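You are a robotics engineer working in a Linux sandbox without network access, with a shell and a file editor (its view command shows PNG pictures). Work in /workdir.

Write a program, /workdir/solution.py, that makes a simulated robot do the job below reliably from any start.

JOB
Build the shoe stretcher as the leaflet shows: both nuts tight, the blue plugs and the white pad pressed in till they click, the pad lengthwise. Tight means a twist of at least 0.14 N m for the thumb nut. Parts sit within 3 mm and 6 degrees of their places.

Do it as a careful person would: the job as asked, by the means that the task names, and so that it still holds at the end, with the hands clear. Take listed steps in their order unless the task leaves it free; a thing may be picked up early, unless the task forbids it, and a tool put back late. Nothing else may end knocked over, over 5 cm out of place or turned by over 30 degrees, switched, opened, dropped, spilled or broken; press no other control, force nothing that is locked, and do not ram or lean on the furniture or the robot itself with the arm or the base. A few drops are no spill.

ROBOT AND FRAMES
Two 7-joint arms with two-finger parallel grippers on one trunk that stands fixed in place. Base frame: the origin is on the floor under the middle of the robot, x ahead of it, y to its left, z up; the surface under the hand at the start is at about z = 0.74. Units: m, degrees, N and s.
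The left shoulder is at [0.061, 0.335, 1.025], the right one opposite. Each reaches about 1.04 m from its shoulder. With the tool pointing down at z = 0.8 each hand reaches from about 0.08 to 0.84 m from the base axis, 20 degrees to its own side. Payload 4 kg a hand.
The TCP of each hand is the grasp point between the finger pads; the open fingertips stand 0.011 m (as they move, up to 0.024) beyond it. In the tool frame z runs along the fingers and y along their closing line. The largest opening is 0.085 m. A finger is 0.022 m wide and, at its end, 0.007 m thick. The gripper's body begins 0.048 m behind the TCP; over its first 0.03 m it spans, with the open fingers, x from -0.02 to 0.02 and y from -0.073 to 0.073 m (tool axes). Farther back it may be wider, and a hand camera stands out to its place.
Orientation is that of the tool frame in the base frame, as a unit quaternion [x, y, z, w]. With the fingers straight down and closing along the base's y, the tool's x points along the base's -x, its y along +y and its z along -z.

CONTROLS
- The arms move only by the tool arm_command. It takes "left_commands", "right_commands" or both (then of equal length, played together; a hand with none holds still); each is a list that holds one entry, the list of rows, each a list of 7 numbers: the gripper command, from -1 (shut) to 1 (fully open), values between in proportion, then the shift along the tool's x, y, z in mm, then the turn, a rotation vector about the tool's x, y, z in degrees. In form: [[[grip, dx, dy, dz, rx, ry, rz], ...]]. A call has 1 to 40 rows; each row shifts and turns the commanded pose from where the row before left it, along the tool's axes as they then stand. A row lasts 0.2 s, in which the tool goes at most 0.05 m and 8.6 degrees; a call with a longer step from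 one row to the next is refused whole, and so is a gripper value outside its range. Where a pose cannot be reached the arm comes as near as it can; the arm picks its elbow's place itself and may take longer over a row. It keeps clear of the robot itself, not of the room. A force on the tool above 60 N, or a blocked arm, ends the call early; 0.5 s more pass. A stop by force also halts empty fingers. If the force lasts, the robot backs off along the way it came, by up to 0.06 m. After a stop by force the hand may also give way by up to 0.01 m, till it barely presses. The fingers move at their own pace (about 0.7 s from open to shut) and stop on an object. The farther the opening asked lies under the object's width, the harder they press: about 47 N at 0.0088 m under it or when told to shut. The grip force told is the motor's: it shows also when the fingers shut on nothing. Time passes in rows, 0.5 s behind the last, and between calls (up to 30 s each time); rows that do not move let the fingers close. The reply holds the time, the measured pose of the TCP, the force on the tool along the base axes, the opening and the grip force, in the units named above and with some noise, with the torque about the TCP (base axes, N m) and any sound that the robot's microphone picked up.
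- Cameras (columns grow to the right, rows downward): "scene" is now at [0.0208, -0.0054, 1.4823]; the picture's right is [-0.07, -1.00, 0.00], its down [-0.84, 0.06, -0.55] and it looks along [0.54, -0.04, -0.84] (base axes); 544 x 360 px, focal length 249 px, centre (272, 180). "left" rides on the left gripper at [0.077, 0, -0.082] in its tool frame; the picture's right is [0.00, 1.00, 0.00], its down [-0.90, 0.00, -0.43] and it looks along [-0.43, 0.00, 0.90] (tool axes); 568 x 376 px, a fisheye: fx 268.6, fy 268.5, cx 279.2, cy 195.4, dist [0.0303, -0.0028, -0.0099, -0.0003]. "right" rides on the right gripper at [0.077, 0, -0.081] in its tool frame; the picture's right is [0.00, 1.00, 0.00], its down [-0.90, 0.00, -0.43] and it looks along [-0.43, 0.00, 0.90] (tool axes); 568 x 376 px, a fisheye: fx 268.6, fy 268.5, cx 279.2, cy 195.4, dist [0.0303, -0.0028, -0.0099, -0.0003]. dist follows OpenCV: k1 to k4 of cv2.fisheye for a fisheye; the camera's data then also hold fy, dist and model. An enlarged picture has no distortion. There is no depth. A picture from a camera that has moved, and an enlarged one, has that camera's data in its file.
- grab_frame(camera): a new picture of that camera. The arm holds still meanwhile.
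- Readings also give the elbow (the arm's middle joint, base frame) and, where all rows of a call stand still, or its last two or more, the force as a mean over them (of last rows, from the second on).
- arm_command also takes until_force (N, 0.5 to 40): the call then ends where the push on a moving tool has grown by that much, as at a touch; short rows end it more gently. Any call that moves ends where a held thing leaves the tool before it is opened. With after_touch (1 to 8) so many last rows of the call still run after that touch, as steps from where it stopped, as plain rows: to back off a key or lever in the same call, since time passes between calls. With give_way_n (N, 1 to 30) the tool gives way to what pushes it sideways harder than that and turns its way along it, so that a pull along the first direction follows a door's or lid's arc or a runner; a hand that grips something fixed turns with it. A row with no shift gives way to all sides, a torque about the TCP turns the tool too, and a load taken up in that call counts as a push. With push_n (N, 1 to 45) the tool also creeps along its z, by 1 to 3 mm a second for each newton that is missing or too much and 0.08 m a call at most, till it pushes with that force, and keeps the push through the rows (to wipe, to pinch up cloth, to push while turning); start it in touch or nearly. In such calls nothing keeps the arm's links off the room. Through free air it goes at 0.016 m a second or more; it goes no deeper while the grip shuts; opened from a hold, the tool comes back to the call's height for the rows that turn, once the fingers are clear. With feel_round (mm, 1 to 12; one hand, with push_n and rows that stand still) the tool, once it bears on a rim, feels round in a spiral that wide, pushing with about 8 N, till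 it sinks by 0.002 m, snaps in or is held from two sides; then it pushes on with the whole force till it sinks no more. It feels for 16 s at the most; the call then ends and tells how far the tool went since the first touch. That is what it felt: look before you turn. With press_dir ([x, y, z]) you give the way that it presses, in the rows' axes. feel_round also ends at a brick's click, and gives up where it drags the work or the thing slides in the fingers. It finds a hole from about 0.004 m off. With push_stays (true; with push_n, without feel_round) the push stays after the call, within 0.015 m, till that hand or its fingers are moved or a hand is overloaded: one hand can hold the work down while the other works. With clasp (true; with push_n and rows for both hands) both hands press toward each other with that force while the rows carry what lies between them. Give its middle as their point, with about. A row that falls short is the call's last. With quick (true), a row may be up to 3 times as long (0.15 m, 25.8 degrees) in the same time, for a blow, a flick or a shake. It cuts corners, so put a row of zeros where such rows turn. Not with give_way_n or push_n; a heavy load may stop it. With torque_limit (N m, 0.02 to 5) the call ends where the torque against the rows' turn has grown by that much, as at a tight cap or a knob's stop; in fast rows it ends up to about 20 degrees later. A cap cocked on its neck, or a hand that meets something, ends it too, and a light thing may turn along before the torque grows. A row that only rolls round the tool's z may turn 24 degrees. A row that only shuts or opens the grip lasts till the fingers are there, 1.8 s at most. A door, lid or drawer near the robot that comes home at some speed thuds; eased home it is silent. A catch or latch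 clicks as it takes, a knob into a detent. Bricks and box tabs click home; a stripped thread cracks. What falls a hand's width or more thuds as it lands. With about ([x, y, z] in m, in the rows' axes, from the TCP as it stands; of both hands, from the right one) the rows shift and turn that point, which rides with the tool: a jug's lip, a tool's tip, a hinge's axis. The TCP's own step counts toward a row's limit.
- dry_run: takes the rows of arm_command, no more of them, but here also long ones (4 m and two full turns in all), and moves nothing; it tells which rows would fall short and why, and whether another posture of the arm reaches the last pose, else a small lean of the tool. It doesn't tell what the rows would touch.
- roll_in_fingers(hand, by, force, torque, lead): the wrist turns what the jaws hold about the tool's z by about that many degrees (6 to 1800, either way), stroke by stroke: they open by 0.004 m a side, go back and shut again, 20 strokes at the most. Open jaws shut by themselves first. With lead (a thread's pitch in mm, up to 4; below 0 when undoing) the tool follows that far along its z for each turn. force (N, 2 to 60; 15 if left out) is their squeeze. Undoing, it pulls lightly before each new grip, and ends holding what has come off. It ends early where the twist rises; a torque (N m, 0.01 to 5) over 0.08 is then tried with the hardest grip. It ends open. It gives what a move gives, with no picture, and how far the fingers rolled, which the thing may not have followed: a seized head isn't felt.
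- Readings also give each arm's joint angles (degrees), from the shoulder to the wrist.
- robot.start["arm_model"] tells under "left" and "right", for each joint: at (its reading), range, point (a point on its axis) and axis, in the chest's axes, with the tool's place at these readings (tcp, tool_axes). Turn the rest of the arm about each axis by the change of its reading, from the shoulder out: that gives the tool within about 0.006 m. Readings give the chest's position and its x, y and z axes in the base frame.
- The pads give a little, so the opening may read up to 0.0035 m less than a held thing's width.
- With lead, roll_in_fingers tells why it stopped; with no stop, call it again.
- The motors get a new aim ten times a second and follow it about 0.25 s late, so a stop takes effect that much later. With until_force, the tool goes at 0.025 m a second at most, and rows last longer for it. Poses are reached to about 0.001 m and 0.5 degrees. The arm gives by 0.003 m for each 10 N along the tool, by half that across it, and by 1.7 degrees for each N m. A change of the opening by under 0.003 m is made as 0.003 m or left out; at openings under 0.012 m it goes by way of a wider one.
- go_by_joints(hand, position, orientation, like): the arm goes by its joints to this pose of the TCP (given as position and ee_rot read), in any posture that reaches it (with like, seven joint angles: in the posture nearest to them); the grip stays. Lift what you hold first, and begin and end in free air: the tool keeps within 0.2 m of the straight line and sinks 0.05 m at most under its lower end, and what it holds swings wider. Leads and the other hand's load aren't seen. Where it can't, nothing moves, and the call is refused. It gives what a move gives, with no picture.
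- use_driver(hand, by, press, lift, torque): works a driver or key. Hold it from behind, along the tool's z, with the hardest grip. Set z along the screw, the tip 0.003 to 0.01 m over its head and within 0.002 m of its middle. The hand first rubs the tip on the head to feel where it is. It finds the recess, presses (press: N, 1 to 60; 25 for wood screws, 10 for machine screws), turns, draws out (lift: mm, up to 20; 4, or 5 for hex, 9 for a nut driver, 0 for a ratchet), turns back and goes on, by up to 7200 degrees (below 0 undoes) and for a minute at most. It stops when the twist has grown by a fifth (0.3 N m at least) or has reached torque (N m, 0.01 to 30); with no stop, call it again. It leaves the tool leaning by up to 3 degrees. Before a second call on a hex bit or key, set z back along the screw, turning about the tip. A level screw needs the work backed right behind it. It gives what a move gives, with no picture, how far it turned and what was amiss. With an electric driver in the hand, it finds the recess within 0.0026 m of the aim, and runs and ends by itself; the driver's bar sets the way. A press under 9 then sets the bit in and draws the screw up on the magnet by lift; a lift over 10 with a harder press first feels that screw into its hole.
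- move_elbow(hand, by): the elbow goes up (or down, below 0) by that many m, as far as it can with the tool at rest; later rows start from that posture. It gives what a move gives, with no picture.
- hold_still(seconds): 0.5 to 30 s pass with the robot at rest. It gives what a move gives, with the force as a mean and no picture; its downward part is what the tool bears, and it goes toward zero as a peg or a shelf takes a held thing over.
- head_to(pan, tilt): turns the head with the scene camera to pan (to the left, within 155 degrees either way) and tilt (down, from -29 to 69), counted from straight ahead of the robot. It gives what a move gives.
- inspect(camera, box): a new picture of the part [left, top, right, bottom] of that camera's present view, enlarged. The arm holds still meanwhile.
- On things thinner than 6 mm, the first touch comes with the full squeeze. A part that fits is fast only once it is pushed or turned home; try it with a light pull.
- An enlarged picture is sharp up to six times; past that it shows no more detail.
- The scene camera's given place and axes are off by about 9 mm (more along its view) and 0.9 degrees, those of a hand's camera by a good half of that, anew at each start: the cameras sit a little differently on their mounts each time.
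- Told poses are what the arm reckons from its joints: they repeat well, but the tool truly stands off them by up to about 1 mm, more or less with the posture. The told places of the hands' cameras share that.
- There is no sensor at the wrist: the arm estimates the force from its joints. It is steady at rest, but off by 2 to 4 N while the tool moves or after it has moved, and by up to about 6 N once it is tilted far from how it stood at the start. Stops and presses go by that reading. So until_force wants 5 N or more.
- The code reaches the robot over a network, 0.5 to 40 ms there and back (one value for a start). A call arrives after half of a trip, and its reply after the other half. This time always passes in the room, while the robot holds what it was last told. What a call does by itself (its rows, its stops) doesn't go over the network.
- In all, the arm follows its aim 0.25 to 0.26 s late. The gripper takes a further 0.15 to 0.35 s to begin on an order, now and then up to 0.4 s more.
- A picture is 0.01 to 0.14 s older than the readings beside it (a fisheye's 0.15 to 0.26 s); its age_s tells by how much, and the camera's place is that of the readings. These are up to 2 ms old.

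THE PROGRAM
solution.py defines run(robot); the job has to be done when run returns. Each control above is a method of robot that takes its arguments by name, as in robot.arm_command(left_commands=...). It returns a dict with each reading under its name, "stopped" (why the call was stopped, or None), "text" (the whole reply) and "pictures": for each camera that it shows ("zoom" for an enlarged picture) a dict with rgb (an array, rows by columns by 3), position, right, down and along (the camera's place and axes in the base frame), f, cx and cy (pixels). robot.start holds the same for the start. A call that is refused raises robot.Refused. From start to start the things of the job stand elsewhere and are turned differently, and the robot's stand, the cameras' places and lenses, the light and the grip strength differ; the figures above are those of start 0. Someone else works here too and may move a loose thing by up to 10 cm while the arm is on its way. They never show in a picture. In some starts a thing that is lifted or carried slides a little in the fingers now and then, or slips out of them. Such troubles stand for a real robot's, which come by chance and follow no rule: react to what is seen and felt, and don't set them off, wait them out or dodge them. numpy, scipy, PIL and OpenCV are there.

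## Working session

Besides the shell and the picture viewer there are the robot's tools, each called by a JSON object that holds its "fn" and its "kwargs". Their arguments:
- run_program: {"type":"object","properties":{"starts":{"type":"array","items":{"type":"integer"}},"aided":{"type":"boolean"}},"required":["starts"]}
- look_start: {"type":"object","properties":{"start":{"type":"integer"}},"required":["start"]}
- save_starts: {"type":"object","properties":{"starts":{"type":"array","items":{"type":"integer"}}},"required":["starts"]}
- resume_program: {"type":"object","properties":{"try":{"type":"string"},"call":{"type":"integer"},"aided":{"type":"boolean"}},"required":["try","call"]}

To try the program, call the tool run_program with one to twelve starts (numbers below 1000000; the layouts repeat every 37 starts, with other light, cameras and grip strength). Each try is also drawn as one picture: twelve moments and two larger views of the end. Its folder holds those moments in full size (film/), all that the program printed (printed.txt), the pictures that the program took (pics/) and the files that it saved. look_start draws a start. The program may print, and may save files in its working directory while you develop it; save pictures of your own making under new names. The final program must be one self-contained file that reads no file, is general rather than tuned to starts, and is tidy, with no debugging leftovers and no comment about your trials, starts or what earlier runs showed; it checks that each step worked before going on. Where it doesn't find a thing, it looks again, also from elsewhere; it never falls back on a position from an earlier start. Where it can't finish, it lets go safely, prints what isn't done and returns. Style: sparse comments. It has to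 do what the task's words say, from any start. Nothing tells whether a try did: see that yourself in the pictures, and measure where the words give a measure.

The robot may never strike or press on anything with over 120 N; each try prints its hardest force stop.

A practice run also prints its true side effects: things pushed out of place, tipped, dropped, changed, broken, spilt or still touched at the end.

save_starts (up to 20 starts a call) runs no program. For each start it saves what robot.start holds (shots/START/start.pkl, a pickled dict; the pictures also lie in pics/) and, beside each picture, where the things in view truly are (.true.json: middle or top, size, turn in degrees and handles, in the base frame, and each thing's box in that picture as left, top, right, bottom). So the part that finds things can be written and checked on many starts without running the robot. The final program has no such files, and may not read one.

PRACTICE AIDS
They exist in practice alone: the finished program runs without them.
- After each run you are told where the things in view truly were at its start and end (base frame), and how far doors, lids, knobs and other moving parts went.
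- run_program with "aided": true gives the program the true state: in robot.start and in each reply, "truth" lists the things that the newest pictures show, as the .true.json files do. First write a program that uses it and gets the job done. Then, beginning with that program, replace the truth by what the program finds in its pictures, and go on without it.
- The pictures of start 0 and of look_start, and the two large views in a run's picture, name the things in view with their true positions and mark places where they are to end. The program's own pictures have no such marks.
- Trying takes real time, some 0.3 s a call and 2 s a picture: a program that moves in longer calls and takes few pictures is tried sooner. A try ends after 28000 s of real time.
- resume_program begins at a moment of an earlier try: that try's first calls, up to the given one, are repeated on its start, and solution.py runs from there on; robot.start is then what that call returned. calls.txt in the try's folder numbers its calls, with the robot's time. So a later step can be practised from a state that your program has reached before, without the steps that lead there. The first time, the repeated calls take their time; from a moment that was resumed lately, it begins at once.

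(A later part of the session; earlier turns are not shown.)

```bash
cd /workdir && cat src/a_base.py src/c_vision.py
```

```text
import collections
import contextlib
import functools
import itertools

import cv2
import numpy as np
from scipy import ndimage
from scipy.spatial import ConvexHull, cKDTree
from scipy.spatial.transform import Rotation

# Lengths are in mm, angles in degrees; poses are 4 x 4 matrices.
TABLE = 740.0
HANDS = ("left", "right")
X, Y, Z = np.eye(3)


class Trouble(Exception):
    """A step went wrong and may be tried again; `lost` is a thing that has to be looked for first."""

    def __init__(self, text, lost=None):
        super().__init__(text)
        self.lost = lost


def unit(v):
    v = np.asarray(v, float)
    return v / np.maximum(np.linalg.norm(v, axis=-1, keepdims=True), 1e-12)


def shift(x=0.0, y=0.0, z=0.0):
    T = np.eye(4)
    T[:3, 3] = x, y, z
    return T


def turn(axis, degrees=1.0):
    T = np.eye(4)
    T[:3, :3] = cv2.Rodrigues(np.radians(np.asarray(axis, float) * degrees))[0]
    return T


def frame(origin, y, z):
    T = shift(*origin)
    T[:3, :3] = np.column_stack([np.cross(y, z), y, z])
    return T


def inv(T):
    return np.linalg.inv(T)


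def apply(T, points):
    return np.asarray(points, float) @ T[:3, :3].T + T[:3, 3]


def rotvec(T):
    return Rotation.from_matrix(T[:3, :3]).as_rotvec(degrees=True)


def gap(A, B):
    return np.linalg.norm(A[:3, 3] - B[:3, 3]), np.linalg.norm(rotvec(inv(A) @ B))


def angle(a, b):
    return np.degrees(np.arccos(np.clip(unit(a) @ unit(b), -1, 1)))


def swing(a, b):
    return turn(unit(np.cross(a, b)), angle(a, b))


def heading(v):
    return np.degrees(np.arctan2(v[1], v[0]))


def wrap(degrees):
    return (degrees + 180) % 360 - 180


def pointing_down(position, yaw):
    return shift(*position) @ turn(Z, yaw) @ turn(X, 180)


# ---------------------------------------------------------------- pictures

CAMERA_AXES = frame([0, 0, 0], unit([-0.9028, 0, -0.43]), unit([-0.43, 0, 0.9028]))

# Weights on log RGB; each tone falls from the inside of an edge to its outside.
TONES = {"dark": (-0.33, -0.34, -0.33), "warm": (1.0, 0.0, -1.0), "blue": (-1.0, -0.4, 1.4), "red": (1.0, -1.0, 0.0),
         "pale": (1.6, 0.0, -1.2), "light": (0.33, 0.34, 0.33)}


class View:
    def __init__(self, picture, camera, tool, width):
        self.rgb = np.asarray(picture["rgb"])
        self.f, self.centre = picture["f"], np.array([picture["cx"], picture["cy"]]) - 0.5
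        self.camera, self.tool, self.width = camera, tool, width
        self.log = np.log(self.rgb.astype(np.float32) + 12)

    @property
    def eye(self):
        return self.camera[:3, 3]

    def project(self, points):
        c = (points - self.eye) @ self.camera[:3, :3]
        return c[..., :2] / np.maximum(c[..., 2:], 1.0) * self.f + self.centre

    def on_plane(self, pixels, z):
        ray = (np.asarray(pixels, float) - self.centre) / self.f @ self.camera[:3, :2].T + self.camera[:3, 2]
        return self.eye + ray * (z - self.eye[2]) / np.minimum(ray[..., 2:], -1e-3)

    def scale(self, point):
        return self.f / max((point - self.eye) @ self.camera[:3, 2], 20.0)

    def holds(self, pixels, margin=3):
        return ((pixels > margin) & (pixels < np.array(self.rgb.shape[1::-1]) - 1 - margin)).all(-1)

    @functools.lru_cache(maxsize=20)
    def tone(self, name, blur):
        return cv2.GaussianBlur(self.log if name == "edge" else self.log @ np.float32(TONES[name]), (0, 0), max(blur, 0.8))

    def fall(self, name, pixels, normals, blur):
        """How far the tone drops across each pixel along its normal; for "edge", how much the colour changes."""
        step = normals * max(1.3 * blur, 1.5)
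        flat = [(pixels + s).reshape(-1, pixels.shape[-2], 2).astype(np.float32) for s in (-step, step)]
        image = self.tone(name, round(blur * 2) / 2)
        inner, outer = (cv2.remap(image, f, None, cv2.INTER_LINEAR, borderMode=cv2.BORDER_REPLICATE) for f in flat)
        fall = np.linalg.norm(inner - outer, axis=-1) * 0.7 - 0.02 if name == "edge" else inner - outer
        return fall.reshape(pixels.shape[:-1])


def in_picture(view, T, edges):
    """Pixels and outward normals of edge samples (rows of point, tangent, outward) under pose T."""
    points = apply(T, edges[:, 0])
    pixels = view.project(points)
    normals = unit(view.project(points + 0.1 * edges[:, 1] @ T[:3, :3].T) - pixels)[:, ::-1] * [1, -1]
    outward = view.project(points + 0.1 * edges[:, 2] @ T[:3, :3].T) - pixels
    return points, pixels, normals * np.sign((normals * outward).sum(1))[:, None]


def sweep(outline, views, T, offsets, blur_mm):
    """Score the outline at pose T moved by each offset."""
    total, count = np.zeros(len(offsets)), 0
    for view in views:
        for tone, edges in outline(view, T):
            if len(edges):
                points, _, normals = in_picture(view, T, edges)
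                pixels = view.project(points + offsets[:, None])
                fall = view.fall(tone, pixels, normals, blur_mm * view.scale(points.mean(0)))
                total += (np.tanh(fall / 0.35) * view.holds(pixels)).sum(1)
                count += len(edges)
    return total / max(count, 1)


def nudged(T, step, pivot):
    return shift(*(pivot + step[:3])) @ turn(step[3:]) @ shift(*-pivot) @ T


def edge_errors(outline, views, T, pivot, reach):
    """For each visible edge sample: its distance to the edge in the picture, its contrast and its Jacobian."""
    rows = [np.zeros((0, 9))]
    for view in views:
        for tone, edges in outline(view, T):
            points, pixels, normals = in_picture(view, T, edges)
            keep = view.holds(pixels)
            if not keep.any():
                continue
            points, pixels, normals = points[keep], pixels[keep], normals[keep]
            scale = view.scale(points.mean(0))
            span = max(reach * scale, 2.5)
            steps = np.linspace(-span, span, 61)
            fall = view.fall(tone, pixels[:, None] + normals[:, None] * steps[:, None], normals[:, None], max(1.0, span / 20))
            best = (fall * (1 - 0.4 * (steps / span) ** 2)).argmax(1)
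            contrast = fall[np.arange(len(best)), best] * (best % 60 > 0)
            moves = np.concatenate([np.broadcast_to(np.eye(3), (len(points), 3, 3)),
                                    np.radians(np.cross(np.eye(3), (points - pivot)[:, None]))], 1)
            slope = ((view.project(points[:, None] + 0.01 * moves) - pixels[:, None]) * normals[:, None]).sum(2) * 100
            rows.append(np.column_stack([steps[best] / scale, contrast, np.full(len(best), scale), slope / scale]))
    rows = np.concatenate(rows)
    return rows[:, 0], rows[:, 1], rows[:, 2], rows[:, 3:]


def refine(outline, views, T, slack, reaches=(4, 2, 1, 0.7), pivot=None):
    """Pull an outline onto the pictures' edges. Returns the pose and the share of the outline that is confirmed."""
    start, total = T, np.zeros(6)
    pivot = T[:3, 3] if pivot is None else pivot
    stiffness = np.diag(1 / np.square(slack, dtype=float))
    share, tolerance = 0.0, max(0.5, np.linalg.norm(views[0].eye - pivot) / 300 * (len(views) > 1))
    for reach in reaches:
        error, contrast, scale, slope = edge_errors(outline, views, T, pivot + total[:3], reach)
        if len(error) < 10:
            return T, 0.0
        trust = np.clip(contrast / 0.2, 0, 1) ** 2 * min(1.0, 40 / len(error)) / 0.15 ** 2
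        step = np.zeros(6)
        for width in np.geomspace(reach, reach / 5, 6):
            weight = trust / (1 + ((error - slope @ step) / np.maximum(width, 0.6 / scale)) ** 2) ** 2
            step = np.linalg.solve(slope.T * weight @ slope + stiffness, slope.T @ (weight * error) - stiffness @ total)
        total += step
        T = nudged(start, total, pivot)
        share = np.mean((np.abs(error - slope @ step) < np.maximum(tolerance, 1.3 / scale)) & (contrast > 0.06))
    return T, share


def grid(*axes):
    return np.array(list(itertools.product(*axes)), float)


def line_edge(a, b, outward, count):
    a, b = np.array(a, float), np.array(b, float)
    return np.array([[a + (b - a) * t, unit(b - a), outward] for t in np.linspace(0, 1, count)])


# ---------------------------------------------------------------- the gripper

OPEN = 85.2
FINGER_BOXES = 12

# Edges of a fingertip: x across, y outward from the pad's face, z from the tip.
FINGER_EDGES = np.concatenate([line_edge(*edge, 12) for edge in (
    ((-6, 0.19, 0.34), (6, 0.19, 0.34), (0, -1, 1)),
    ((-10.93, 0.19, -6), (-10.93, 0.19, -35), (-1, -1, 0)),
    ((10.09, 1.5, -1.65), (10.09, 6, -1.65), (1, 0, 1)),
    ((11.13, 6.79, -5), (11.13, 6.79, -10), (1, 1, 0)),
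    ((11.13, 6.79, -14), (11.13, 6.79, -35), (-1, -1, 0)),
    ((-11.18, 0.5, -37.1), (-11.18, 2.8, -37.1), (-1, 0, -1)),
    ((10.92, 2, -37.1), (10.92, 6, -37.1), (0, 0, 1)),
    ((7.16, 13.76, -25), (7.16, 13.76, -34), (1, 1, 0)))])


def fingertip(width):
    """How far the fingertips stand beyond the TCP at this opening."""
    return np.sqrt(57.49 ** 2 - (width / 2 - 5.7) ** 2) - 33.0


def finger_outline(view, T):
    edges = FINGER_EDGES.copy()
    edges[:, 0] += [0, view.width / 2, fingertip(view.width)]
    return [("dark", np.concatenate([edges, edges * [1, -1, 1]]))]


def gripper_boxes(width):
    """The hand as boxes in the tool frame, each a low and a high corner: the two pads, the rest of the fingers, the body."""
    y, z = width / 2, fingertip(width)
    fingers = [((-11, y, z - 37), (11, y + 7, z)),
               ((-7.5, y + 7, z - 19), (7.5, y + 11, z - 12)),
               ((-7.5, y + 7, z - 42), (7.5, y + 14, z - 19)),
               ((-17, y + 1, z - 58), (17, y + 20, z - 42)),
               ((-12, y + 14, z - 66), (12, y + 36, z - 46)),
               ((-20, min(y, 22), -95), (20, max(y + 32, 60), z - 58))]
    boxes = [box for low, high in fingers
             for box in ((low, high), ((low[0], -high[1], low[2]), (high[0], -low[1], high[2])))]
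    return np.array(boxes + [((-20, -40, -100), (20, 40, -48)), ((-38, -42, -150), (38, 42, -78)), ((30, -20, -125), (102, 20, -72)),
                             ((-47, -47, -330), (47, 47, -140)), ((0, -48, -180), (80, 48, -135))], float)
```

```bash
cd /workdir && cat src/d_shapes.py src/e_world.py
```

```text
# ---------------------------------------------------------------- shapes

def ray_span(planes, eye, points):
    """Where the rays from eye (0) to points (1) enter and leave a convex body."""
    rate = (points - eye) @ planes[:, :3].T
    with np.errstate(divide="ignore", invalid="ignore"):
        t = -(planes[:, :3] @ eye + planes[:, 3]) / rate
    return np.where(rate < 0, t, 0).max(1), np.where(rate >= 0, t, np.inf).min(1)


def behind_boxes(boxes, eye, points):
    t = (boxes[:, :, None] - eye) / (points - eye + 1e-9)
    enter, leave = t.min(1).max(2), t.max(1).min(2)
    return ((enter < leave) & (enter < 1) & (leave > 0)).any(0)


class Solid:
    """A convex body. With a tone, its silhouette is looked for in pictures."""

    def __init__(self, points, tone=None):
        hull = ConvexHull(points)
        self.tone, self.corners, self.faces = tone, hull.points[hull.vertices], hull.points[hull.simplices]
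        self.planes = np.unique(hull.equations.round(4), axis=0)
        folds = [(i, j, np.delete(hull.simplices[i], k)) for i, row in enumerate(hull.neighbors) for k, j in enumerate(row)
                 if i < j and not np.allclose(hull.equations[i], hull.equations[j], atol=1e-4)]
        self.sides = np.array([hull.equations[[i, j]] for i, j, _ in folds])
        self.ends = np.array([hull.points[ends] for _, _, ends in folds])

    def rim(self, eye, spacing):
        facing = self.sides @ np.append(eye, 1) > 0
        on_rim = facing[:, 0] != facing[:, 1]
        ends, outward = self.ends[on_rim], unit(self.sides[on_rim, :, :3].sum(1))
        run = ends[:, 1] - ends[:, 0]
        across = np.cross(run, unit(ends[:, 0] - eye))
        seen = np.append(0, np.cumsum(np.linalg.norm(across, axis=1) + 1e-6))
        place = np.interp(np.arange(spacing / 2, seen[-1], spacing), seen, np.arange(len(seen)))
        k = place.astype(int)
        outward = unit(across) * np.sign((across * outward).sum(1))[:, None]
        return np.stack([ends[k, 0] + run[k] * (place - k)[:, None], unit(run[k]), outward[k]], 1)

    def surface(self, spacing):
        points = []
        for a, b, c in self.faces:
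            n = int(max(np.linalg.norm(b - a), np.linalg.norm(c - a)) / spacing) + 1
            u, v = np.nonzero(np.add.outer(np.arange(n + 1), np.arange(n + 1)) <= n)
            points.append(a + np.outer(u / n, b - a) + np.outer(v / n, c - a))
        points = np.concatenate([self.corners, *points])
        return points[np.unique((points / spacing).round(), axis=0, return_index=True)[1]]


def circle(radius, count):
    a = np.arange(count) * 2 * np.pi / count
    return radius * np.column_stack([np.cos(a), np.sin(a)])


def block(x, y, z, tone=None):
    return Solid(grid(x, y, z), tone)


def loft(outline, levels, tone=None, T=np.eye(4)):
    """A solid from an outline scaled at each level (height, x scale, y scale)."""
    return Solid(apply(T, [(x * sx, y * sy, z) for z, sx, sy in levels for x, y in outline]), tone)


def lathe(profile, tone=None, T=np.eye(4), sides=20):
    return loft(circle(1, sides), [(z, r, r) for z, r in profile], tone, T)


def round_mark(tone, centre, radius, count=20, facing=1, hollow=False):
    out = np.column_stack([circle(1, count), np.zeros(count)])
    return tone, np.stack([centre + radius * out, np.cross(Z, out), -out if hollow else out], 1), Z * facing


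def path_mark(tone, corners, z, spacing):
    """Edges along a counterclockwise path on an upward face."""
    lines = []
    for a, b in itertools.pairwise(np.array([(x, y, z) for x, y in corners], float)):
        along, count = unit(b - a), int(np.linalg.norm(b - a) / spacing) + 2
        lines.append(line_edge(a + 2 * along, b - 2 * along, np.cross(along, Z), count))
    return tone, np.concatenate(lines), Z


class Shape:
    """`rests` are the faces it can lie on, from the usual to the most awkward; `spins` are the turns about z that leave it the same."""

    def __init__(self, name, colour, solids, marks=(), rests=(-Z,), spacing=3.0, spins=(0,), anchor=None):
        self.name, self.colour, self.solids, self.marks, self.spacing, self.spins = name, colour, solids, marks, spacing, spins
        self.corners = np.concatenate([solid.corners for solid in solids])
        self.centre = (self.corners.min(0) + self.corners.max(0)) / 2
        self.anchor = self.centre if anchor is None else np.array(anchor)
        self.radius = np.linalg.norm(self.corners - self.centre, axis=1).max()
        self.small = self.radius < 40
        self.cloud = np.concatenate([solid.surface(3 if self.radius < 200 else 12) for solid in solids])
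        self.rests = [self.lying_on(unit(down)) for down in rests]

    def lying_on(self, down):
        T = (turn(X, 180) if down[2] > 0.999 else swing(down, -Z)) @ shift(*-self.anchor)
        return shift(0, 0, -apply(T, self.corners)[:, 2].min()) @ T

    def edges(self, eye, plain=False):
        """What can be seen from eye, in the shape's frame, as (tone, samples); `plain` edges suit any background."""
        edge_on = self.small and abs(unit(eye)[2]) < 0.6
        found = [(solid.tone or "pale", solid.rim(eye, self.spacing), solid) for solid in self.solids if solid.tone or plain or edge_on]
        found += [(tone, edges, None) for tone, edges, facing in self.marks if unit(eye - edges[0, 0]) @ facing > 0.25]
        groups = {}
        for tone, edges, owner in found:
            for solid in self.solids:
                if solid is not owner and len(self.solids) > 1:
                    enter, leave = ray_span(solid.planes, eye, edges[:, 0] + 0.7 * edges[:, 2])
                    edges = edges[(enter > leave) | ((enter > 0.995) & (owner is None))]
            groups.setdefault("edge" if plain else tone, []).append(edges)
        return [(tone, np.concatenate(edges)) for tone, edges in groups.items()]


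ROUND = tuple(range(0, 360, 30))
STUD_X, STUD_Y, STUD_TOP, THREAD, DECK = 65.0, 24.0, 62.0, 11.0, 4.0
SOCKETS = {1: ((66.0, 6.0), (104.0, -2.0)), -1: ((64.0, -3.0), (108.0, 3.0))}


def make_bar():
    tops = [(x, y * side, z) for x, y, z in ((STUD_X, STUD_Y, STUD_TOP), (105, 24, 17), (-75, 14, 28)) for side in (1, -1)]
    pins = [lathe([(DECK, 3), (z - 1.5, 3), (z, 2)], T=shift(x, y), sides=10) for x, y, z in tops]
    forks = [block((x - 4, x + 4), (-7.5, 7.5), (DECK, 24)) for x in (-129, 93)]
    return Shape("stretcher bar", "any", [block((-135, 51), (-20, 20), (0, DECK)), block((51, 135), (-34, 34), (0, DECK))] + pins + forks,
                 [path_mark("warm", [(51.2, -21), (51.2, -33.8), (134.8, -33.8), (134.8, 33.8), (51.2, 33.8), (51.2, 21)], 3.8, 3),
                  path_mark("warm", [(50, 19.8), (-134.8, 19.8)], 3.8, 5), path_mark("warm", [(-134.8, -19.8), (50, -19.8)], 3.8, 5),
                  path_mark("warm", [(-134.8, 19.8), (-134.8, -19.8)], 3.8, 2), *(round_mark("edge", top, 2, 14) for top in tops)])


def make_spindle():
    T = turn(Y, 90)
    solids = [lathe([(-175.5, 8), (-169.5, 11), (-125.5, 11), (-119.5, 8)], "red", T),
              lathe([(-107.5, 7), (-102.5, 7)], "warm", T), lathe([(-119.5, 4), (140.5, 4)], None, T, 10),
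              lathe([(140.5, 6.4), (144, 6.4), (175.5, 2.7)], "warm", T)]
    shape = Shape("stretcher spindle", "red", solids, rests=[(0.026, 0, -1)], spacing=2, anchor=(-147.5, 0, 0))
    shape.rests.insert(0, shift(147.5, 0, 20))
    return shape


def make_toe(name, side):
    outline = [(0, 0), (0, 30), (40, 36.8), (72, 39), (98, 37), (123, 32), (143, 24), (156, 12), (160, 0)]
    levels = [(0, 0.985, 0.935), (5, 1, 1), (19, 0.99, 1), (28, 0.953, 0.955), (34, 0.89, 0.85)]
    marks = [round_mark("dark", [0, 0, 34], 3.4, 30), *(round_mark("dark", [x, 0, 0], 3.4, 12, -1) for x in (0, 40))]
    for x, y in SOCKETS[side]:
        marks += [round_mark("dark", [x, y, 34], 6.5), round_mark("dark", [x, y, 34], 2.9, 12)]
    return Shape(name, "wood", [loft([(x, y * side) for x, y in outline], levels, "warm", shift(-14, -16 * side))], marks,
                 rests=[-Z, -Y * side, Z, *grid((0.073, -0.069), [side], (0, 0.23))], spacing=5)


def make_heel():
    outline = [(x, y * side) for x, y in ((29, 27), (-9.5, 28), (-23.5, 22), (-29, 12)) for side in (1, -1)]
    levels = [(z, s, s) for z, s in ((0, 0.95), (5, 1), (30, 1), (40, 0.93), (46, 0.8))]
    marks = [round_mark("dark", [0, y, z], 3.6, 24, facing) for y in (14, -14) for z, facing in ((46, 1), (0, -1))]
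    return Shape("heel block", "wood", [loft(outline, levels, "warm", shift(-2.5))], marks,
                 rests=[-Z, X, -X, (0.026, 1, 0), (0.026, -1, 0), Z])


def make_spacer():
    marks = [round_mark(tone, [0, 0, z], r, count, facing) for z, facing in ((8, 1), (0, -1))
             for tone, r, count in (("pale", 8, 36), ("dark", 3.5, 18))]
    return Shape("spacer ring", "any", [lathe([(0, 8), (8, 8)], sides=24)], marks, [-Z, X], spacing=1.5, spins=ROUND)


def make_nut():
    marks = [round_mark("pale", [0, 0, 12], 10.75, 36), round_mark("dark", [0, 0, 12], 3.3, 24),
             round_mark("pale", [0, 0, 4], 10.75, 36, -1), round_mark("dark", [0, 0, 0], 3.3, 24, -1)]
    return Shape("thumb nut", "any", [lathe([(4, 10.75), (12, 10.75)], sides=24), lathe([(0, 7), (4, 7)])], marks,
                 [-Z, X, Z], spacing=1.5, spins=ROUND)


def make_pad():
    quarter = ((17, 0), (16.3, 4.2), (14, 7.4), (11.3, 8.9), (7.8, 9.5))
    outline = [(x * sx, y * sy) for x, y in quarter for sx in (1, -1) for sy in (1, -1)]
    levels = [(z, s, s) for z, s in ((0, 1), (8, 1), (12, 0.87), (14.5, 0.6))]
    return Shape("instep pad", "any", [loft(outline, levels, "pale"), lathe(STEM, "pale")],
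                 rests=[Z, Y, (0, 9, -8.1)], spacing=1.5, spins=(0, 180))


STEM = [(-9, 1.4), (-7, 2.5), (0, 2.5)]
BAR, SPINDLE, HEEL, SPACER, NUT, PAD = make_bar(), make_spindle(), make_heel(), make_spacer(), make_nut(), make_pad()
TOES = LEFT_TOE, RIGHT_TOE = make_toe("left toe half", 1), make_toe("right toe half", -1)
PLATE = Shape("link plate", "black", [block((-10.9, 10.9), (-34.9, 34.9), (0, 4.8), "edge")],
              [round_mark("edge", [0, y, 4.8], 3.4, 12) for y in (STUD_Y, -STUD_Y)], spacing=2.5, spins=(0, 180))
PLUG = Shape("pressure plug", "blue", [lathe([(0, 8), (8, 8), (11.3, 6.2), (13, 3)], "blue"), lathe(STEM, "blue")],
             rests=[X, (9, 0, -6.6), Z], spacing=1.2, spins=ROUND)
RACK = Shape("rack", "wood", [block((-88, 88), (-19.5, 19.5), (0, 22), "warm")], spacing=6, spins=(0, 180))
CRADLE = Shape("cradle", "wood", [block((-16, 16), y, (0, 10), "warm") for y in ((-15, -9), (9, 15))], spacing=2, spins=(0, 180))
REST = Shape("spindle rest", "wood", [block((x - 8, x + 8), (-18, 18), (0, 21)) for x in (-93, 111)] + [block((-93, 111), (-7, 7), (0, 4))])
LEAFLET = Shape("leaflet", "any", [Solid([(x, y, z) for x, z in ((0, 0), (96, 265), (193, 0)) for y in (-210, 210)])],
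                [("pale", np.concatenate([line_edge((0, -205, 0), (0, 205, 0), -X, 40)]
                                         + [line_edge((2, y, 5), (33, y, 90), Y * y / 210, 12) for y in (-210, 210)]), unit([-1, 0, 1]))])


class Thing:
    """`seat` is its pose in the bar's frame once it is part of the stretcher; it is `fast` once snapped in or screwed down."""

    def __init__(self, shape, pose):
        self.shape, self.pose = shape, pose
        self.seat, self.fast = None, False

    @property
    def centre(self):
        return apply(self.pose, self.shape.centre)

    @property
    def cloud(self):
        return apply(self.pose, self.shape.cloud)

    @property
    def corners(self):
        return apply(self.pose, self.shape.corners)

    @property
    def height(self):
        """How far it lies above the table; the spindle's rest does not count."""
        return 0.0 if self.shape is SPINDLE else max(self.corners[:, 2].min() - TABLE, 0)

    def hides(self, eye, points):
        if not (np.linalg.norm(np.cross(unit(points - eye), self.centre - eye), axis=1) < self.shape.radius).any():
            return False
        back = inv(self.pose)
        spans = [ray_span(solid.planes, apply(back, eye), apply(back, points)) for solid in self.shape.solids]
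        return np.any([(enter < leave) & (enter < 1) for enter, leave in spans], 0)


def outline_of(shape, screens=(), plain=False):
    """The outline of a shape as far as the fingers and the things in `screens` leave it visible."""
    def outline(view, T):
        back, boxes = inv(view.tool), gripper_boxes(view.width)[:FINGER_BOXES + 2]
        groups = []
        for tone, edges in shape.edges(apply(inv(T), view.eye), plain):
            points = apply(T, edges[:, 0] + edges[:, 2])
            hidden = behind_boxes(boxes, apply(back, view.eye), apply(back, points))
            for thing in screens:
                hidden |= thing.hides(view.eye, points)
            groups.append((tone, edges[~hidden]))
        return groups
    return outline


# ---------------------------------------------------------------- what lies where

KIT = {SPINDLE: 1, BAR: 1, RACK: 1, LEFT_TOE: 1, RIGHT_TOE: 1, HEEL: 1, PLATE: 1, CRADLE: 1, PAD: 1, NUT: 2, SPACER: 2, PLUG: 3}
FIXTURES = (RACK, CRADLE, REST, LEAFLET)
LYING, PROPPED = (15, 15, 0.1, 0.02, 0.02, 15), (15, 15, 5, 5, 5, 15)
NEARBY = grid(range(-7, 8), range(-7, 8), [0]) * 1.5
CERTAIN = 0.92


@functools.lru_cache(maxsize=8)
def colour_masks(view):
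    warm, blue, red, light = (view.tone(name, 1) for name in ("warm", "blue", "red", "light"))
    cool = warm < np.percentile(warm, 45)
    warm, blue, red, light = (tone - np.median(tone[cool]) for tone in (warm, blue, red, light))
    return {"table": (abs(warm) < 0.1) & (abs(red) < 0.08), "any": warm > 0.11, "wood": warm > 0.4, "red": red > 0.6,
            "black": (warm > 0.08) & (light < -0.25) & (red < 0.55), "blue": blue > 0.3}


def cover(view, bodies, margin=1):
    """The pixels covered by convex bodies, each given by its corners."""
    mask = np.zeros(view.rgb.shape[:2], np.uint8)
    for corners in bodies:
        if ((corners - view.eye) @ view.camera[:3, 2]).max() > 0:
            cv2.fillConvexPoly(mask, cv2.convexHull(view.project(corners).round().astype(np.int32)), 1)
    return cv2.dilate(mask, np.ones((2 * margin + 1,) * 2)) > 0


def silhouette(shape, T, view):
    """The pixels that a shape's main solids cover, and their area were the picture boundless."""
    bodies = [apply(T, solid.corners) for solid in shape.solids[:2]]
    return cover(view, bodies, 0), sum(ConvexHull(view.project(corners)).volume for corners in bodies)


def blobs(mask):
    count, labels = cv2.connectedComponents(cv2.morphologyEx(mask.astype(np.uint8), cv2.MORPH_OPEN, np.ones((3, 3))))
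    sizes = np.bincount(labels.ravel())
    return [np.argwhere(labels == k)[:, ::-1] for k in range(1, count) if sizes[k] > 40]


def in_sight(shape, T, view, screens=()):
    """The part of a shape's outline that this view can show."""
    shown = sum(view.holds(view.project(apply(T, edges[:, 0]))).sum() for _, edges in outline_of(shape, screens)(view, T))
    return shown / max(sum(len(edges) for _, edges in shape.edges(apply(inv(T), view.eye))), 1)


def outline_of_work(parts, screens=()):
    """The joint outline of fitted parts, in the bar's frame."""
    def outline(view, T):
        posed = [Thing(part.shape, T @ part.seat) for part in parts]
        return [(tone, edges @ part.seat[:3, :3].T + np.outer(X, part.seat[:3, 3])) for part, thing in zip(parts, posed)
                for tone, edges in outline_of(part.shape, [*screens, *(set(posed) - {thing})], part.shape.small)(view, thing.pose)]
    return outline


def turned(T, centre, axis, angles):
    return [nudged(T, np.append([0, 0, 0], axis * degrees), centre) for degrees in angles]


def best_fit(outline, views, poses, offsets, blur, slack, tries=3, pivot=None):
    """Sweep each pose over the offsets, then refine the most promising."""
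    scores = np.array([sweep(outline, views, T, offsets, blur) for T in poses])
    starts = [shift(*offsets[scores[k].argmax()]) @ poses[k] for k in np.argsort(-scores.max(1))[:tries]]
    reaches = 2.5 * blur, 1.5 * blur, blur, 0.7, 0.5
    return max((refine(outline, views, T, slack, reaches, pivot) for T in starts), key=lambda fit: fit[1])


def lay(outline, shape, rest, views, spots):
    """The best fit of a shape that lies on the table in this way, with its anchor over one of the spots."""
    lever = np.linalg.norm(shape.corners - shape.anchor, axis=1).max()
    blur = np.clip(lever / 12, 1.5, 4)
    middle = spots.mean(0)
    offsets = np.unique(((spots - middle) / blur).round(), axis=0) * blur
    span = 360 / len(shape.spins) if abs(rest[2, 2]) > 0.9 else 360
    poses = [shift(*middle[:2], TABLE) @ turn(Z, yaw) @ rest for yaw in np.arange(0, span, np.degrees(2 * blur / lever))]
    return best_fit(outline, views, poses, offsets[np.argsort(np.linalg.norm(offsets, axis=1))[:500]], blur, LYING)


def settle(outline, shape, T, view, views, height=0.0):
    """Fit a thing seen at this height flat on the table, or on top of something, or tilted, where that is clearly better."""
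    anchor = apply(T, shape.anchor)
    ray = (view.eye - anchor) / (view.eye - anchor)[2]
    views = [other for other in views if other is view or in_sight(shape, T, other) > 0.5]
    low, high = (shift(*ray * (z - height)) @ T for z in (0, 56))
    raised = best_fit(outline, views, [high], np.outer(np.arange(-56, 0, 2), ray), 2, (15, 15, 5, 0.02, 0.02, 15))
    fits = [(*refine(outline, views, low, LYING), 0), (*raised, 0.15 if raised[0][2, 3] > low[2, 3] + 3 else 1)]
    if fits[0][1] < 0.8 and shape.radius * view.scale(anchor) > (60 if shape.small else 0):
        along = unit(T[:3, np.ptp(shape.corners, axis=0).argmax()] * [1, 1, 0] + 0.01 * X)
        for U, (axis, tilts) in itertools.product((T, raised[0]), ((along, (-35, -14, 14, 35)), (np.cross(Z, along), (-7, 7)))):
            pivot = apply(U, shape.anchor)
            fits += [(*refine(outline, views, start, PROPPED, (6, 4, 3, 2, 1, 0.7), pivot), 0.2) for start in turned(U, pivot, axis, tilts)]
    return max(((U, share - doubt) for U, share, doubt in fits if apply(U, shape.corners)[:, 2].min() > TABLE - 3 or not doubt),
               key=lambda fit: fit[1])


class World:
    def __init__(self):
        self.things, self.last_seen = [], []
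        self.table = None

    def all(self, shape):
        return [thing for thing in self.things if thing.shape is shape]

    def others(self, *left_out):
        return [thing for thing in self.things if thing not in left_out]

    def missing(self):
        return [shape for shape, count in KIT.items() if len(self.all(shape)) < count]

    def loose(self, shape):
        return [thing for thing in self.all(shape) if thing.seat is None]

    @property
    def work(self):
        """The bar and the parts fitted to it."""
        return [thing for thing in self.things if thing.seat is not None]

    def on_seat(self, seat):
        return next((thing for thing in self.things if thing.seat is seat), None)

    def forget(self, thing):
        self.last_seen.append(np.append(thing.centre[:2], TABLE))
        if thing in self.things and thing.seat is None:
            self.things.remove(thing)

    def put_work(self, T):
        for thing in self.work:
            thing.pose = T @ thing.seat

    def inside_table(self, points):
        return -functools.reduce(np.maximum, (points[..., :2] @ edge[:2] + edge[2] for edge in self.table.equations))

    def find_table(self, views):
        patches = [view.on_plane(max(found, key=len)[::7], TABLE)[:, :2]
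                   for view in views if (found := blobs(ndimage.binary_erosion(colour_masks(view)["table"], iterations=2)))]
        self.table = ConvexHull(np.concatenate(patches))

    def find_leaflet(self, views):
        poses = [shift(850, 0, TABLE) @ turn(Z, yaw) for yaw in range(-42, 43, 3)]
        offsets = grid(range(-160, 200, 8), range(-400, 400, 12), [0])
        T, share = best_fit(outline_of(LEAFLET), [view for view in views if view.eye[0] > 600], poses, offsets, 6, LYING)
        if share > 0.5:
            self.things.append(Thing(LEAFLET, T))

    def unexplained(self, shape, view):
        """The pixels in which a new thing of this shape could show, and those of them that have its colour."""
        top = np.array([(*self.table.points[k], TABLE) for k in self.table.vertices])
        bodies = [apply(thing.pose, solid.corners) for thing in self.things for solid in thing.shape.solids
                  if shape.colour in ("any", "wood") or thing.shape in (shape, LEAFLET)]
        bodies += [apply(view.tool, grid(*box.T)) for box in gripper_boxes(view.width)[:FINGER_BOXES]]
        room = cover(view, [top], 0) & ~cover(view, bodies, 2)
        return room, room & colour_masks(view)[shape.colour]

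    def patches(self, shape, views):
        """Unexplained patches of about the shape's size, the likeliest first, each from two views at most."""
        found = []
        for view in views:
            for pixels in blobs(self.unexplained(shape, view)[1]):
                place = view.on_plane(pixels.mean(0), TABLE + 10) - 10 * Z
                ratio = len(pixels) / silhouette(shape, shift(*place) @ shape.rests[0], view)[1]
                if 0.3 < ratio < 8:
                    found.append((abs(np.log(ratio / 1.15)) + angle(view.eye - place, Z) / 100, place, view, pixels))
        kept = []
        for _, place, view, pixels in sorted(found, key=lambda patch: patch[0]):
            if sum(np.linalg.norm(place - other[0]) < 20 for other in kept) < 2:
                kept.append((place, view, pixels))
        return kept[:10]

    def explain(self, shape, rest, view, pixels, views):
        """The pose in which a shape lying in this way fits a patch best, how well, and how well in all views."""
        spots = view.on_plane(pixels, TABLE + apply(rest, shape.anchor)[2])
        T, share = lay(outline_of(shape), shape, rest, views if shape is SPINDLE else [view], spots)
        if share < 0.3 or in_sight(shape, T, view) < 0.6:
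            return T, 0.0, 0.0
        T, agreement = settle(outline_of(shape, self.things), shape, T, view, views)
        room, mask = self.unexplained(shape, view)
        seen, share = refine(outline_of(shape, self.things), [view], T, LYING, (3, 3))
        inside, area = silhouette(shape, seen, view)
        around = ndimage.binary_dilation(inside, iterations=5) & ~ndimage.binary_dilation(inside, iterations=2)
        fill = (inside & mask).sum() / max((inside & room).sum(), 0.5 * area) - 0.7 * (around & mask).sum() / max(around.sum(), 1)
        return T, fill * share, agreement

    def discover(self, views, tumbled):
        """Look for the things that are not known: the clear cases only, or in all ways that they can lie."""
        for shape in self.missing():
            fits = (self.explain(shape, rest, view, pixels, views) + (rest is shape.rests[0],)
                    for _, view, pixels in self.patches(shape, views) for rest in shape.rests[:None if tumbled else 1])
            for T, score, _, _ in sorted(fits, key=lambda fit: -fit[1] - 0.7 * fit[2] - 0.1 * fit[3]) if tumbled else fits:
                apart = all(np.linalg.norm(apply(T, shape.centre) - thing.centre) > 12 for thing in self.things)
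                if apart and score > (0.5 if tumbled else 0.75):
                    self.add(shape, T)
                if shape not in self.missing():
                    break

    def add(self, shape, T):
        self.things.append(Thing(shape, T))
        if shape is SPINDLE and abs(T[2, 3] - TABLE - 20) < 3 and not self.all(REST):
            self.things.append(Thing(REST, T @ shift(0, 0, -20)))

    def refit(self, thing, views):
        """Fit a loose thing about where and how it is thought to lie."""
        shape, T, centre = thing.shape, thing.pose, thing.centre
        lying = min(shape.rests, key=lambda rest: angle(rest[2, :3], T[2, :3]) + abs(TABLE + rest[2, 3] - T[2, 3]))
        if angle(lying[2, :3], T[2, :3]) < 12 and abs(TABLE + apply(lying, shape.centre)[2] - centre[2]) < 2.5:
            T = nudged(T, np.append([0, 0, 0], rotvec(swing(T[:3, :3] @ lying[2, :3], Z))), centre)
            T[2, 3] = TABLE + lying[2, 3]
        yaws = [0] if shape.spins is ROUND and abs(T[2, 2]) > 0.9 else np.arange(-3, 4) * min(100 / shape.radius, 10)
        return best_fit(outline_of(shape, self.others(thing)), views, turned(T, centre, Z, yaws), NEARBY, 1.2, LYING, 2, centre)

    def confirm(self, thing, views, close=False, least=0.55):
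        """Measure a loose thing, from close by in all ways that it can lie; forget it if it is gone."""
        shape, view, outline = thing.shape, views[0], outline_of(thing.shape, self.others(thing))
        T, share = self.refit(thing, views)
        dbg('  as thought',round(share,2))
        for rest in shape.rests if close and share < CERTAIN else ():
            rest = shift(0, 0, thing.height) @ rest
            spot = view.on_plane(view.project(apply(thing.pose, shape.anchor)), TABLE + apply(rest, shape.anchor)[2])
            U, other = settle(outline, shape, lay(outline_of(shape), shape, rest, [view], spot + NEARBY)[0], view, views, thing.height)
            if other > share + 0.04 and in_sight(shape, U, view) > 0.5:
                T, share = U, other
        dbg('confirm',thing.shape.name,[v.n for v in views],delta(thing.pose,T,thing.centre),round(share,2))
        if share > least:
            thing.pose = T
        else:
            self.forget(thing)
        return share > least

    def find_work(self, views):
        """Find the stretcher again after it may have been moved."""
        bar, spread = self.all(BAR)[0], range(-120, 121, 4)
        T, share = best_fit(outline_of_work(self.work, self.others(*self.work)), views, turned(bar.pose, bar.centre, Z, range(-45, 46, 3)),
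                            grid(spread, spread, [0]), 3, LYING)
        dbg('find_work',views[0].n,delta(bar.pose,T),round(share,2))
        if share > 0.45:
            self.put_work(T)
        return share > 0.45

    def update(self, views):
        if self.work and (seen := [view for view in views if in_sight(BAR, self.all(BAR)[0].pose, view) > 0.6]):
            self.find_work(seen)
        for thing in self.others(*self.work):
            seen = [view for view in views if in_sight(thing.shape, thing.pose, view, self.others(thing)) > 0.7]
            if seen and thing.shape not in FIXTURES:
                self.confirm(thing, seen)
        self.discover(views, tumbled=True)
```

```bash
cd /workdir && cat src/b_kin.py src/f_hand.py
```

```text
# ---------------------------------------------------------------- arms

UPPER_ARM, FOREARM, WRIST = 420.8, 314.3, 309.5
LIMITS = np.array([175.0, 126.0, 175.0, 145.0, 120.0, 117.0, 175.0])  # Joint 5 goes farther, but the wrist flips on the way.
SIDE = {"left": 1, "right": -1}
JOINT_SIGNS = {"left": np.array([-1, 1, 1, 1, 1, 1, 1]), "right": np.array([1, 1, -1, 1, -1, 1, -1])}
SWIVELS = np.arange(-100.0, 101.0, 5.0)


def shoulder(hand):
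    return np.array([60.0, 330.0 * SIDE[hand], 1024.8])


def zyz(R, sign):
    return np.degrees(np.stack([np.arctan2(sign * R[:, 1, 2], sign * R[:, 0, 2]),
                                sign * np.arccos(np.clip(R[:, 2, 2], -1, 1)),
                                np.arctan2(sign * R[:, 2, 1], -sign * R[:, 2, 0])], 1))


def postures(hand, T):
    """Joint angles that give tool pose T, for each elbow swivel, with a cost (inf where unusable)."""
    S = shoulder(hand)
    span = T[:3, 3] - WRIST * T[:3, 2] - S
    d = np.linalg.norm(span)
    n = len(SWIVELS)
    if not 265 < d < 724:
        return np.zeros((n, 7)), np.full(n, np.inf)
    u = span / d
    up = unit(Z - u * u[2])
    out = np.outer(np.cos(np.radians(SWIVELS)), up) + np.outer(np.sin(np.radians(SWIVELS)), np.cross(up, u) * SIDE[hand])
    along = (d * d + UPPER_ARM ** 2 - FOREARM ** 2) / (2 * d)
    elbow = u * along + out * np.sqrt(UPPER_ARM ** 2 - along ** 2)
    upper, fore = elbow / UPPER_ARM, (span - elbow) / FOREARM
    hinge = unit(np.cross(upper, fore))
    bend = np.degrees(np.arccos((upper * fore).sum(1)))
    R3 = np.stack([np.cross(hinge, upper), hinge, upper], 2)
    R4 = np.stack([np.cross(hinge, fore), hinge, fore], 2)
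    wrist = zyz(R4.transpose(0, 2, 1) @ (T[:3, :3] * [-1, -1, 1]), 1)
    q = np.column_stack([zyz(R3, 1), bend, wrist]) * JOINT_SIGNS[hand]
    room = LIMITS - np.abs(q)
    elbow += S
    cost = ((SWIVELS - 10) / 50) ** 2 + (np.clip(1 - room / 30, 0, None) ** 2).sum(1) * 3 + (max(d - 680, 0) / 35) ** 2
    # An upper arm that leans back past the vertical may come out with the shoulder flipped.
    forward = angle(u, Z) - np.degrees(np.arccos(along / UPPER_ARM))
    cost += (np.clip(1 - q[:, 5] / 25, 0, None) ** 2 + max(1 - forward / 25, 0) ** 2 * 2) * 4
    bad = (forward < 4) | (room.min(1) < 6) | (elbow[:, 2] < TABLE + 230) | (elbow[:, 1] * SIDE[hand] > 700)
    bad |= (elbow[:, 1] * SIDE[hand] < 170) & (elbow[:, 0] < 220)
    return q, np.where(bad, np.inf, cost)


def strain(hand, T):
    return postures(hand, T)[1].min()


def best_posture(hand, T):
    q, cost = postures(hand, T)
    return q[cost.argmin()]


def outer_elbow(T):
    """The y out to which the right arm may swing its elbow at this tool pose."""
    q = postures("right", T)[0]
    swivel = min(20 + 48 * T[1, 2] + 0.2 * max(q[len(q) // 2, 6], 0), 70)
    return shoulder("right")[1] + UPPER_ARM * np.sin(np.radians(q[np.searchsorted(SWIVELS, swivel), :2])).prod()


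# ---------------------------------------------------------------- moving a hand

def lean_and_yaw(hand, T, roll):
    """Split an orientation into a lean from straight down and a yaw, unwound to suit wrist roll angle `roll`."""
    lean = swing(-Z, T[:3, 2])
    yaw = heading((inv(lean) @ T)[:3, 0])
    expected = heading(T[:3, 3] - WRIST * T[:3, 2] - shoulder(hand)) - SIDE[hand] * roll
    return rotvec(lean), expected + wrap(yaw - expected)


def between(A, B, step_mm, step_deg):
    far, turned = gap(A, B)
    count = int(max(far / step_mm, turned / step_deg)) + 1
    spin = rotvec(inv(A) @ B)
    return [shift(*(B[:3, 3] - A[:3, 3]) * t) @ A @ turn(spin, t) for t in np.arange(1, count + 1) / count]


class Hand:
    def __init__(self, robot, name):
        self.robot, self.name, self.reply = robot, name, robot.start
        self.opening, self.snapped, self.stuck = OPEN, False, False
        self.load, self.hold, self.load_width = None, None, 0.0
        self.home, self.bias = pointing_down([520, 440 * SIDE[name], TABLE + 210], 0), np.zeros(2)
        picture = robot.start["pictures"][name]
        self.lens = picture["f"], np.array([picture["cx"], picture["cy"]]), np.array(np.shape(picture["rgb"])[1::-1])
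        camera = self.told_camera(picture)
        tool = camera @ inv(CAMERA_AXES)
        tool[:3, 3] = self.reading("position") * 1000
        self.told_mount = self.mount = inv(tool) @ camera

    @staticmethod
    def told_camera(picture):
        along = unit(picture["along"])
        return frame(np.array(picture["position"]) * 1000, unit(np.cross(along, picture["right"])), along)

    def reading(self, what):
        return np.array(self.reply[f"{self.name}_{what}"], float)

    @property
    def pose(self):
        T = shift(*self.reading("position") * 1000)
        T[:3, :3] = Rotation.from_quat(self.reading("ee_rot")).as_matrix()
        return T

    @property
    def level(self):
        return self.pose[2, 3]

    @property
    def width(self):
        return float(self.reading("width")) * 1000

    @property
    def twisted(self):
        """Whether the shoulder or the wrist has flipped, or the arm could not follow."""
        return self.stuck or self.reading("joint angles")[[1, 5]].min() < 0

    def upright(self, position):
        """The pose that points down at this position with the least turn."""
        return pointing_down(position, lean_and_yaw(self.name, self.pose, 0)[1])

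    def call(self, control, **arguments):
        """Use a control, keeping track of the load; returns why the arm stopped, or None."""
        self.reply = getattr(self.robot, control)(**arguments)
        stopped = self.reply["stopped"]
        self.snapped |= any(line.startswith("heard") and "snap" in line for line in self.reply["text"].splitlines())
        heard(self,control)
        if self.load:
            self.load.pose = self.pose @ self.hold
            if "left the tool" in (stopped or "") or self.width < 0.6 * self.load_width:
                lost, self.load = self.load, None
                raise Trouble(f"the {lost.shape.name} slipped out of the fingers", lost)
        return stopped

    def follow(self, poses, settle=0, **options):
        """Play the poses as rows, then `settle` rows that stand still."""
        grip = float(np.clip(self.opening / 42.5 - 1, -1, 1))
        steps = [inv(A) @ B for A, B in itertools.pairwise([self.pose, *poses])] + [np.eye(4)] * settle
        rows = [[grip, *S[:3, 3].round(5).tolist(), *rotvec(S).round(5).tolist()] for S in steps]
        for first in range(0, len(rows), 40):
            if stopped := self.call("arm_command", **{f"{self.name}_commands": [rows[first:first + 40]]}, **options):
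                return stopped
        return None

    def move(self, goal, step=30.0, settle=0, **options):
        return self.follow(between(self.pose, goal, step, 8.0), settle, **options)

    def close_in(self, goal):
        """Go to goal along the tool in short moves, which average out the arm's play."""
        for count, back in enumerate((6, 4, 2, 0), 1):
            T = goal @ shift(0, 0, -back)
            self.move(T @ shift(*(inv(T) @ self.pose)[:2, 3] * (1 - 1 / count)), 8, 1)

    def rise(self, by, step=15.0, settle=0, **options):
        return self.move(shift(0, 0, by) @ self.pose, step, settle, **options)

    def spiral(self, radii, turns, level):
        """Sink to this level in shrinking circles, which draws a pin that has play in a hole to its middle."""
        path = np.linspace([radii[0], 0], [radii[1], level - self.level], 10 * turns + 1)[1:]
        self.follow([shift(*spot * radius, z) @ self.pose for spot, (radius, z) in zip(itertools.cycle(circle(1, 10)), path)])

    def feel_for_hole(self):
        """Press lightly and go round in growing circles; tells whether the load sank."""
        level = self.level
        for radius, press in ((0.7, 1.3), (1.1, 0.2), (1.5, 0), (1.9, 0), (2.4, 0)):
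            ring, T = circle(radius, 10), shift(0, 0, -press) @ self.pose
            self.follow([shift(x, y) @ T for x, y in (*ring, *ring[:2])] + turned(T, self.load.pose[:3, 3], Z * radius, (1, 1, -1, -1, 0)))
            dbg('   feel',radius,round(self.pose[2,3]-level,1),self.reading('force'))
            if self.level < level - 0.9:
                return True
        return False

    def lower(self, level):
        """Lower the load past rims and shoulders; tells whether the tool got down to this level."""
        for _ in range(4):
            self.rise(level - 1.5 - self.level, 2.5, 1, until_force=7)
            dbg('  lowered',round(self.pose[2,3]-level,1),self.reading('force'),sounds(self))
            if self.level < level + 1.8 or not self.feel_for_hole():
                break
        return self.level < level + 1.8

    def press(self, *forces):
        """Push with each force in turn till something snaps; tells whether it did."""
        for force in forces:
            if not self.snapped:
                self.follow([], 7, push_n=force)
                dbg('  press',force,round(self.level,1),self.reading('force'),sounds(self))
        return self.snapped

    def ease_off(self):
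        self.follow([], 5, push_n=5)

    def set_opening(self, opening, settle=1):
        self.opening = opening
        self.follow([], settle)

    def grasp(self, thing, aim, hold, width):
        hold = shift(*(inv(self.pose) @ aim)[:3, 3] * [1, 0, 1]) @ hold
        self.set_opening(0, 2)
        dbg('  grasp',round(self.width,1),width,self.reading('grip_force'))
        if abs(self.width - width) > 3.5 or self.width < 1.5:
            raise Trouble(f"the fingers missed the {thing.shape.name}", thing)
        self.load, self.hold, self.load_width = thing, hold, width

    def release(self, room):
        self.load = None
        self.set_opening(min(self.width + room, OPEN), 2)

    def repose(self, goal):
        self.stuck = False
        self.call("go_by_joints", hand=self.name, position=(goal[:3, 3] / 1000).tolist(),
                  orientation=Rotation.from_matrix(goal[:3, :3]).as_quat().tolist(), like=best_posture(self.name, goal).tolist())

    def roll(self, by, torque):
        stopped = self.call("roll_in_fingers", hand=self.name, by=by, torque=torque, lead=float(np.sign(by)))
        self.opening = self.width
        return stopped

    def arc(self, start, goal, step=35.0):
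        """Poses from start to goal that turn the way the wrist joint allows, and lean only near the end that needs it."""
        lean0, yaw0 = lean_and_yaw(self.name, start, self.reading("joint angles")[6])
        lean1, yaw1 = lean_and_yaw(self.name, goal, best_posture(self.name, goal)[6])
        if self.twisted:
            yaw1 = yaw0 + wrap(yaw1 - yaw0)
        lead = np.clip((np.linalg.norm(lean1) - np.linalg.norm(lean0)) / 80, -1, 1)
        count = int(max(gap(start, goal)[0] * (1 + abs(lead)) / step, (np.linalg.norm(lean1 - lean0) + abs(yaw1 - yaw0)) / 8)) + 1
        return [shift(*(start + (goal - start) * t * (1 + lead * (1 - t)))[:3, 3]) @ turn(lean0 * (1 - t) + lean1 * t)
                @ pointing_down([0, 0, 0], yaw0 * (1 - t) + yaw1 * t) for t in np.arange(1, count + 1) / count]

    def shoot(self, target, radius):
        """An enlarged picture of the ball of this radius around target."""
        f, middle, size = self.lens
        c = apply(inv(self.pose @ self.mount), target)
        centre = middle + f * np.radians(angle(c, Z)) * unit(c[:2])
        half = max(f * np.arctan(radius / np.linalg.norm(c)), 30)
        centre = np.clip(centre, np.minimum(half, size / 2), np.maximum(size - half, size / 2))
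        box = [int(v) for v in (*np.maximum(centre - half, 0), *np.minimum(centre + half, size))]
        picture = self.robot.inspect(camera=self.name, box=box)["pictures"]["zoom"]
        tool = self.told_camera(picture) @ inv(self.told_mount)
        return View(picture, tool @ self.mount, tool, OPEN if self.width > 84 else self.width)

    def shoot_ahead(self, target, radius):
        """The same with the target and the view in the tool's frame."""
        view = self.shoot(apply(self.pose, target), radius)
        view.camera, view.tool = self.mount, np.eye(4)
        return view

    def find_mount(self):
        """Measure where the camera truly sits from how it sees the fingers."""
        self.set_opening(OPEN, 2)
        views = [self.shoot_ahead([0, y, -6], 27) for y in (-46, 46)]
        self.set_opening(30, 3)
        views.append(self.shoot_ahead([0, 0, 4], 36))
        self.set_opening(OPEN)
        offsets = grid(range(-14, 15, 2), range(-14, 15, 2), range(-27, 28, 3)) @ self.mount[:3, :3].T
        ranked = offsets[np.argsort(-sweep(finger_outline, views, np.eye(4), offsets, 0.8))[:6]]
        T, share = max((refine(finger_outline, views, shift(*offset), (9, 9, 9, 2, 2, 2), (2, 1, 0.6, 0.3, 0.3))
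                        for offset in ranked), key=lambda fit: fit[1])
        if share > 0.7:
            self.mount = inv(T) @ self.mount
        return share > 0.7
```

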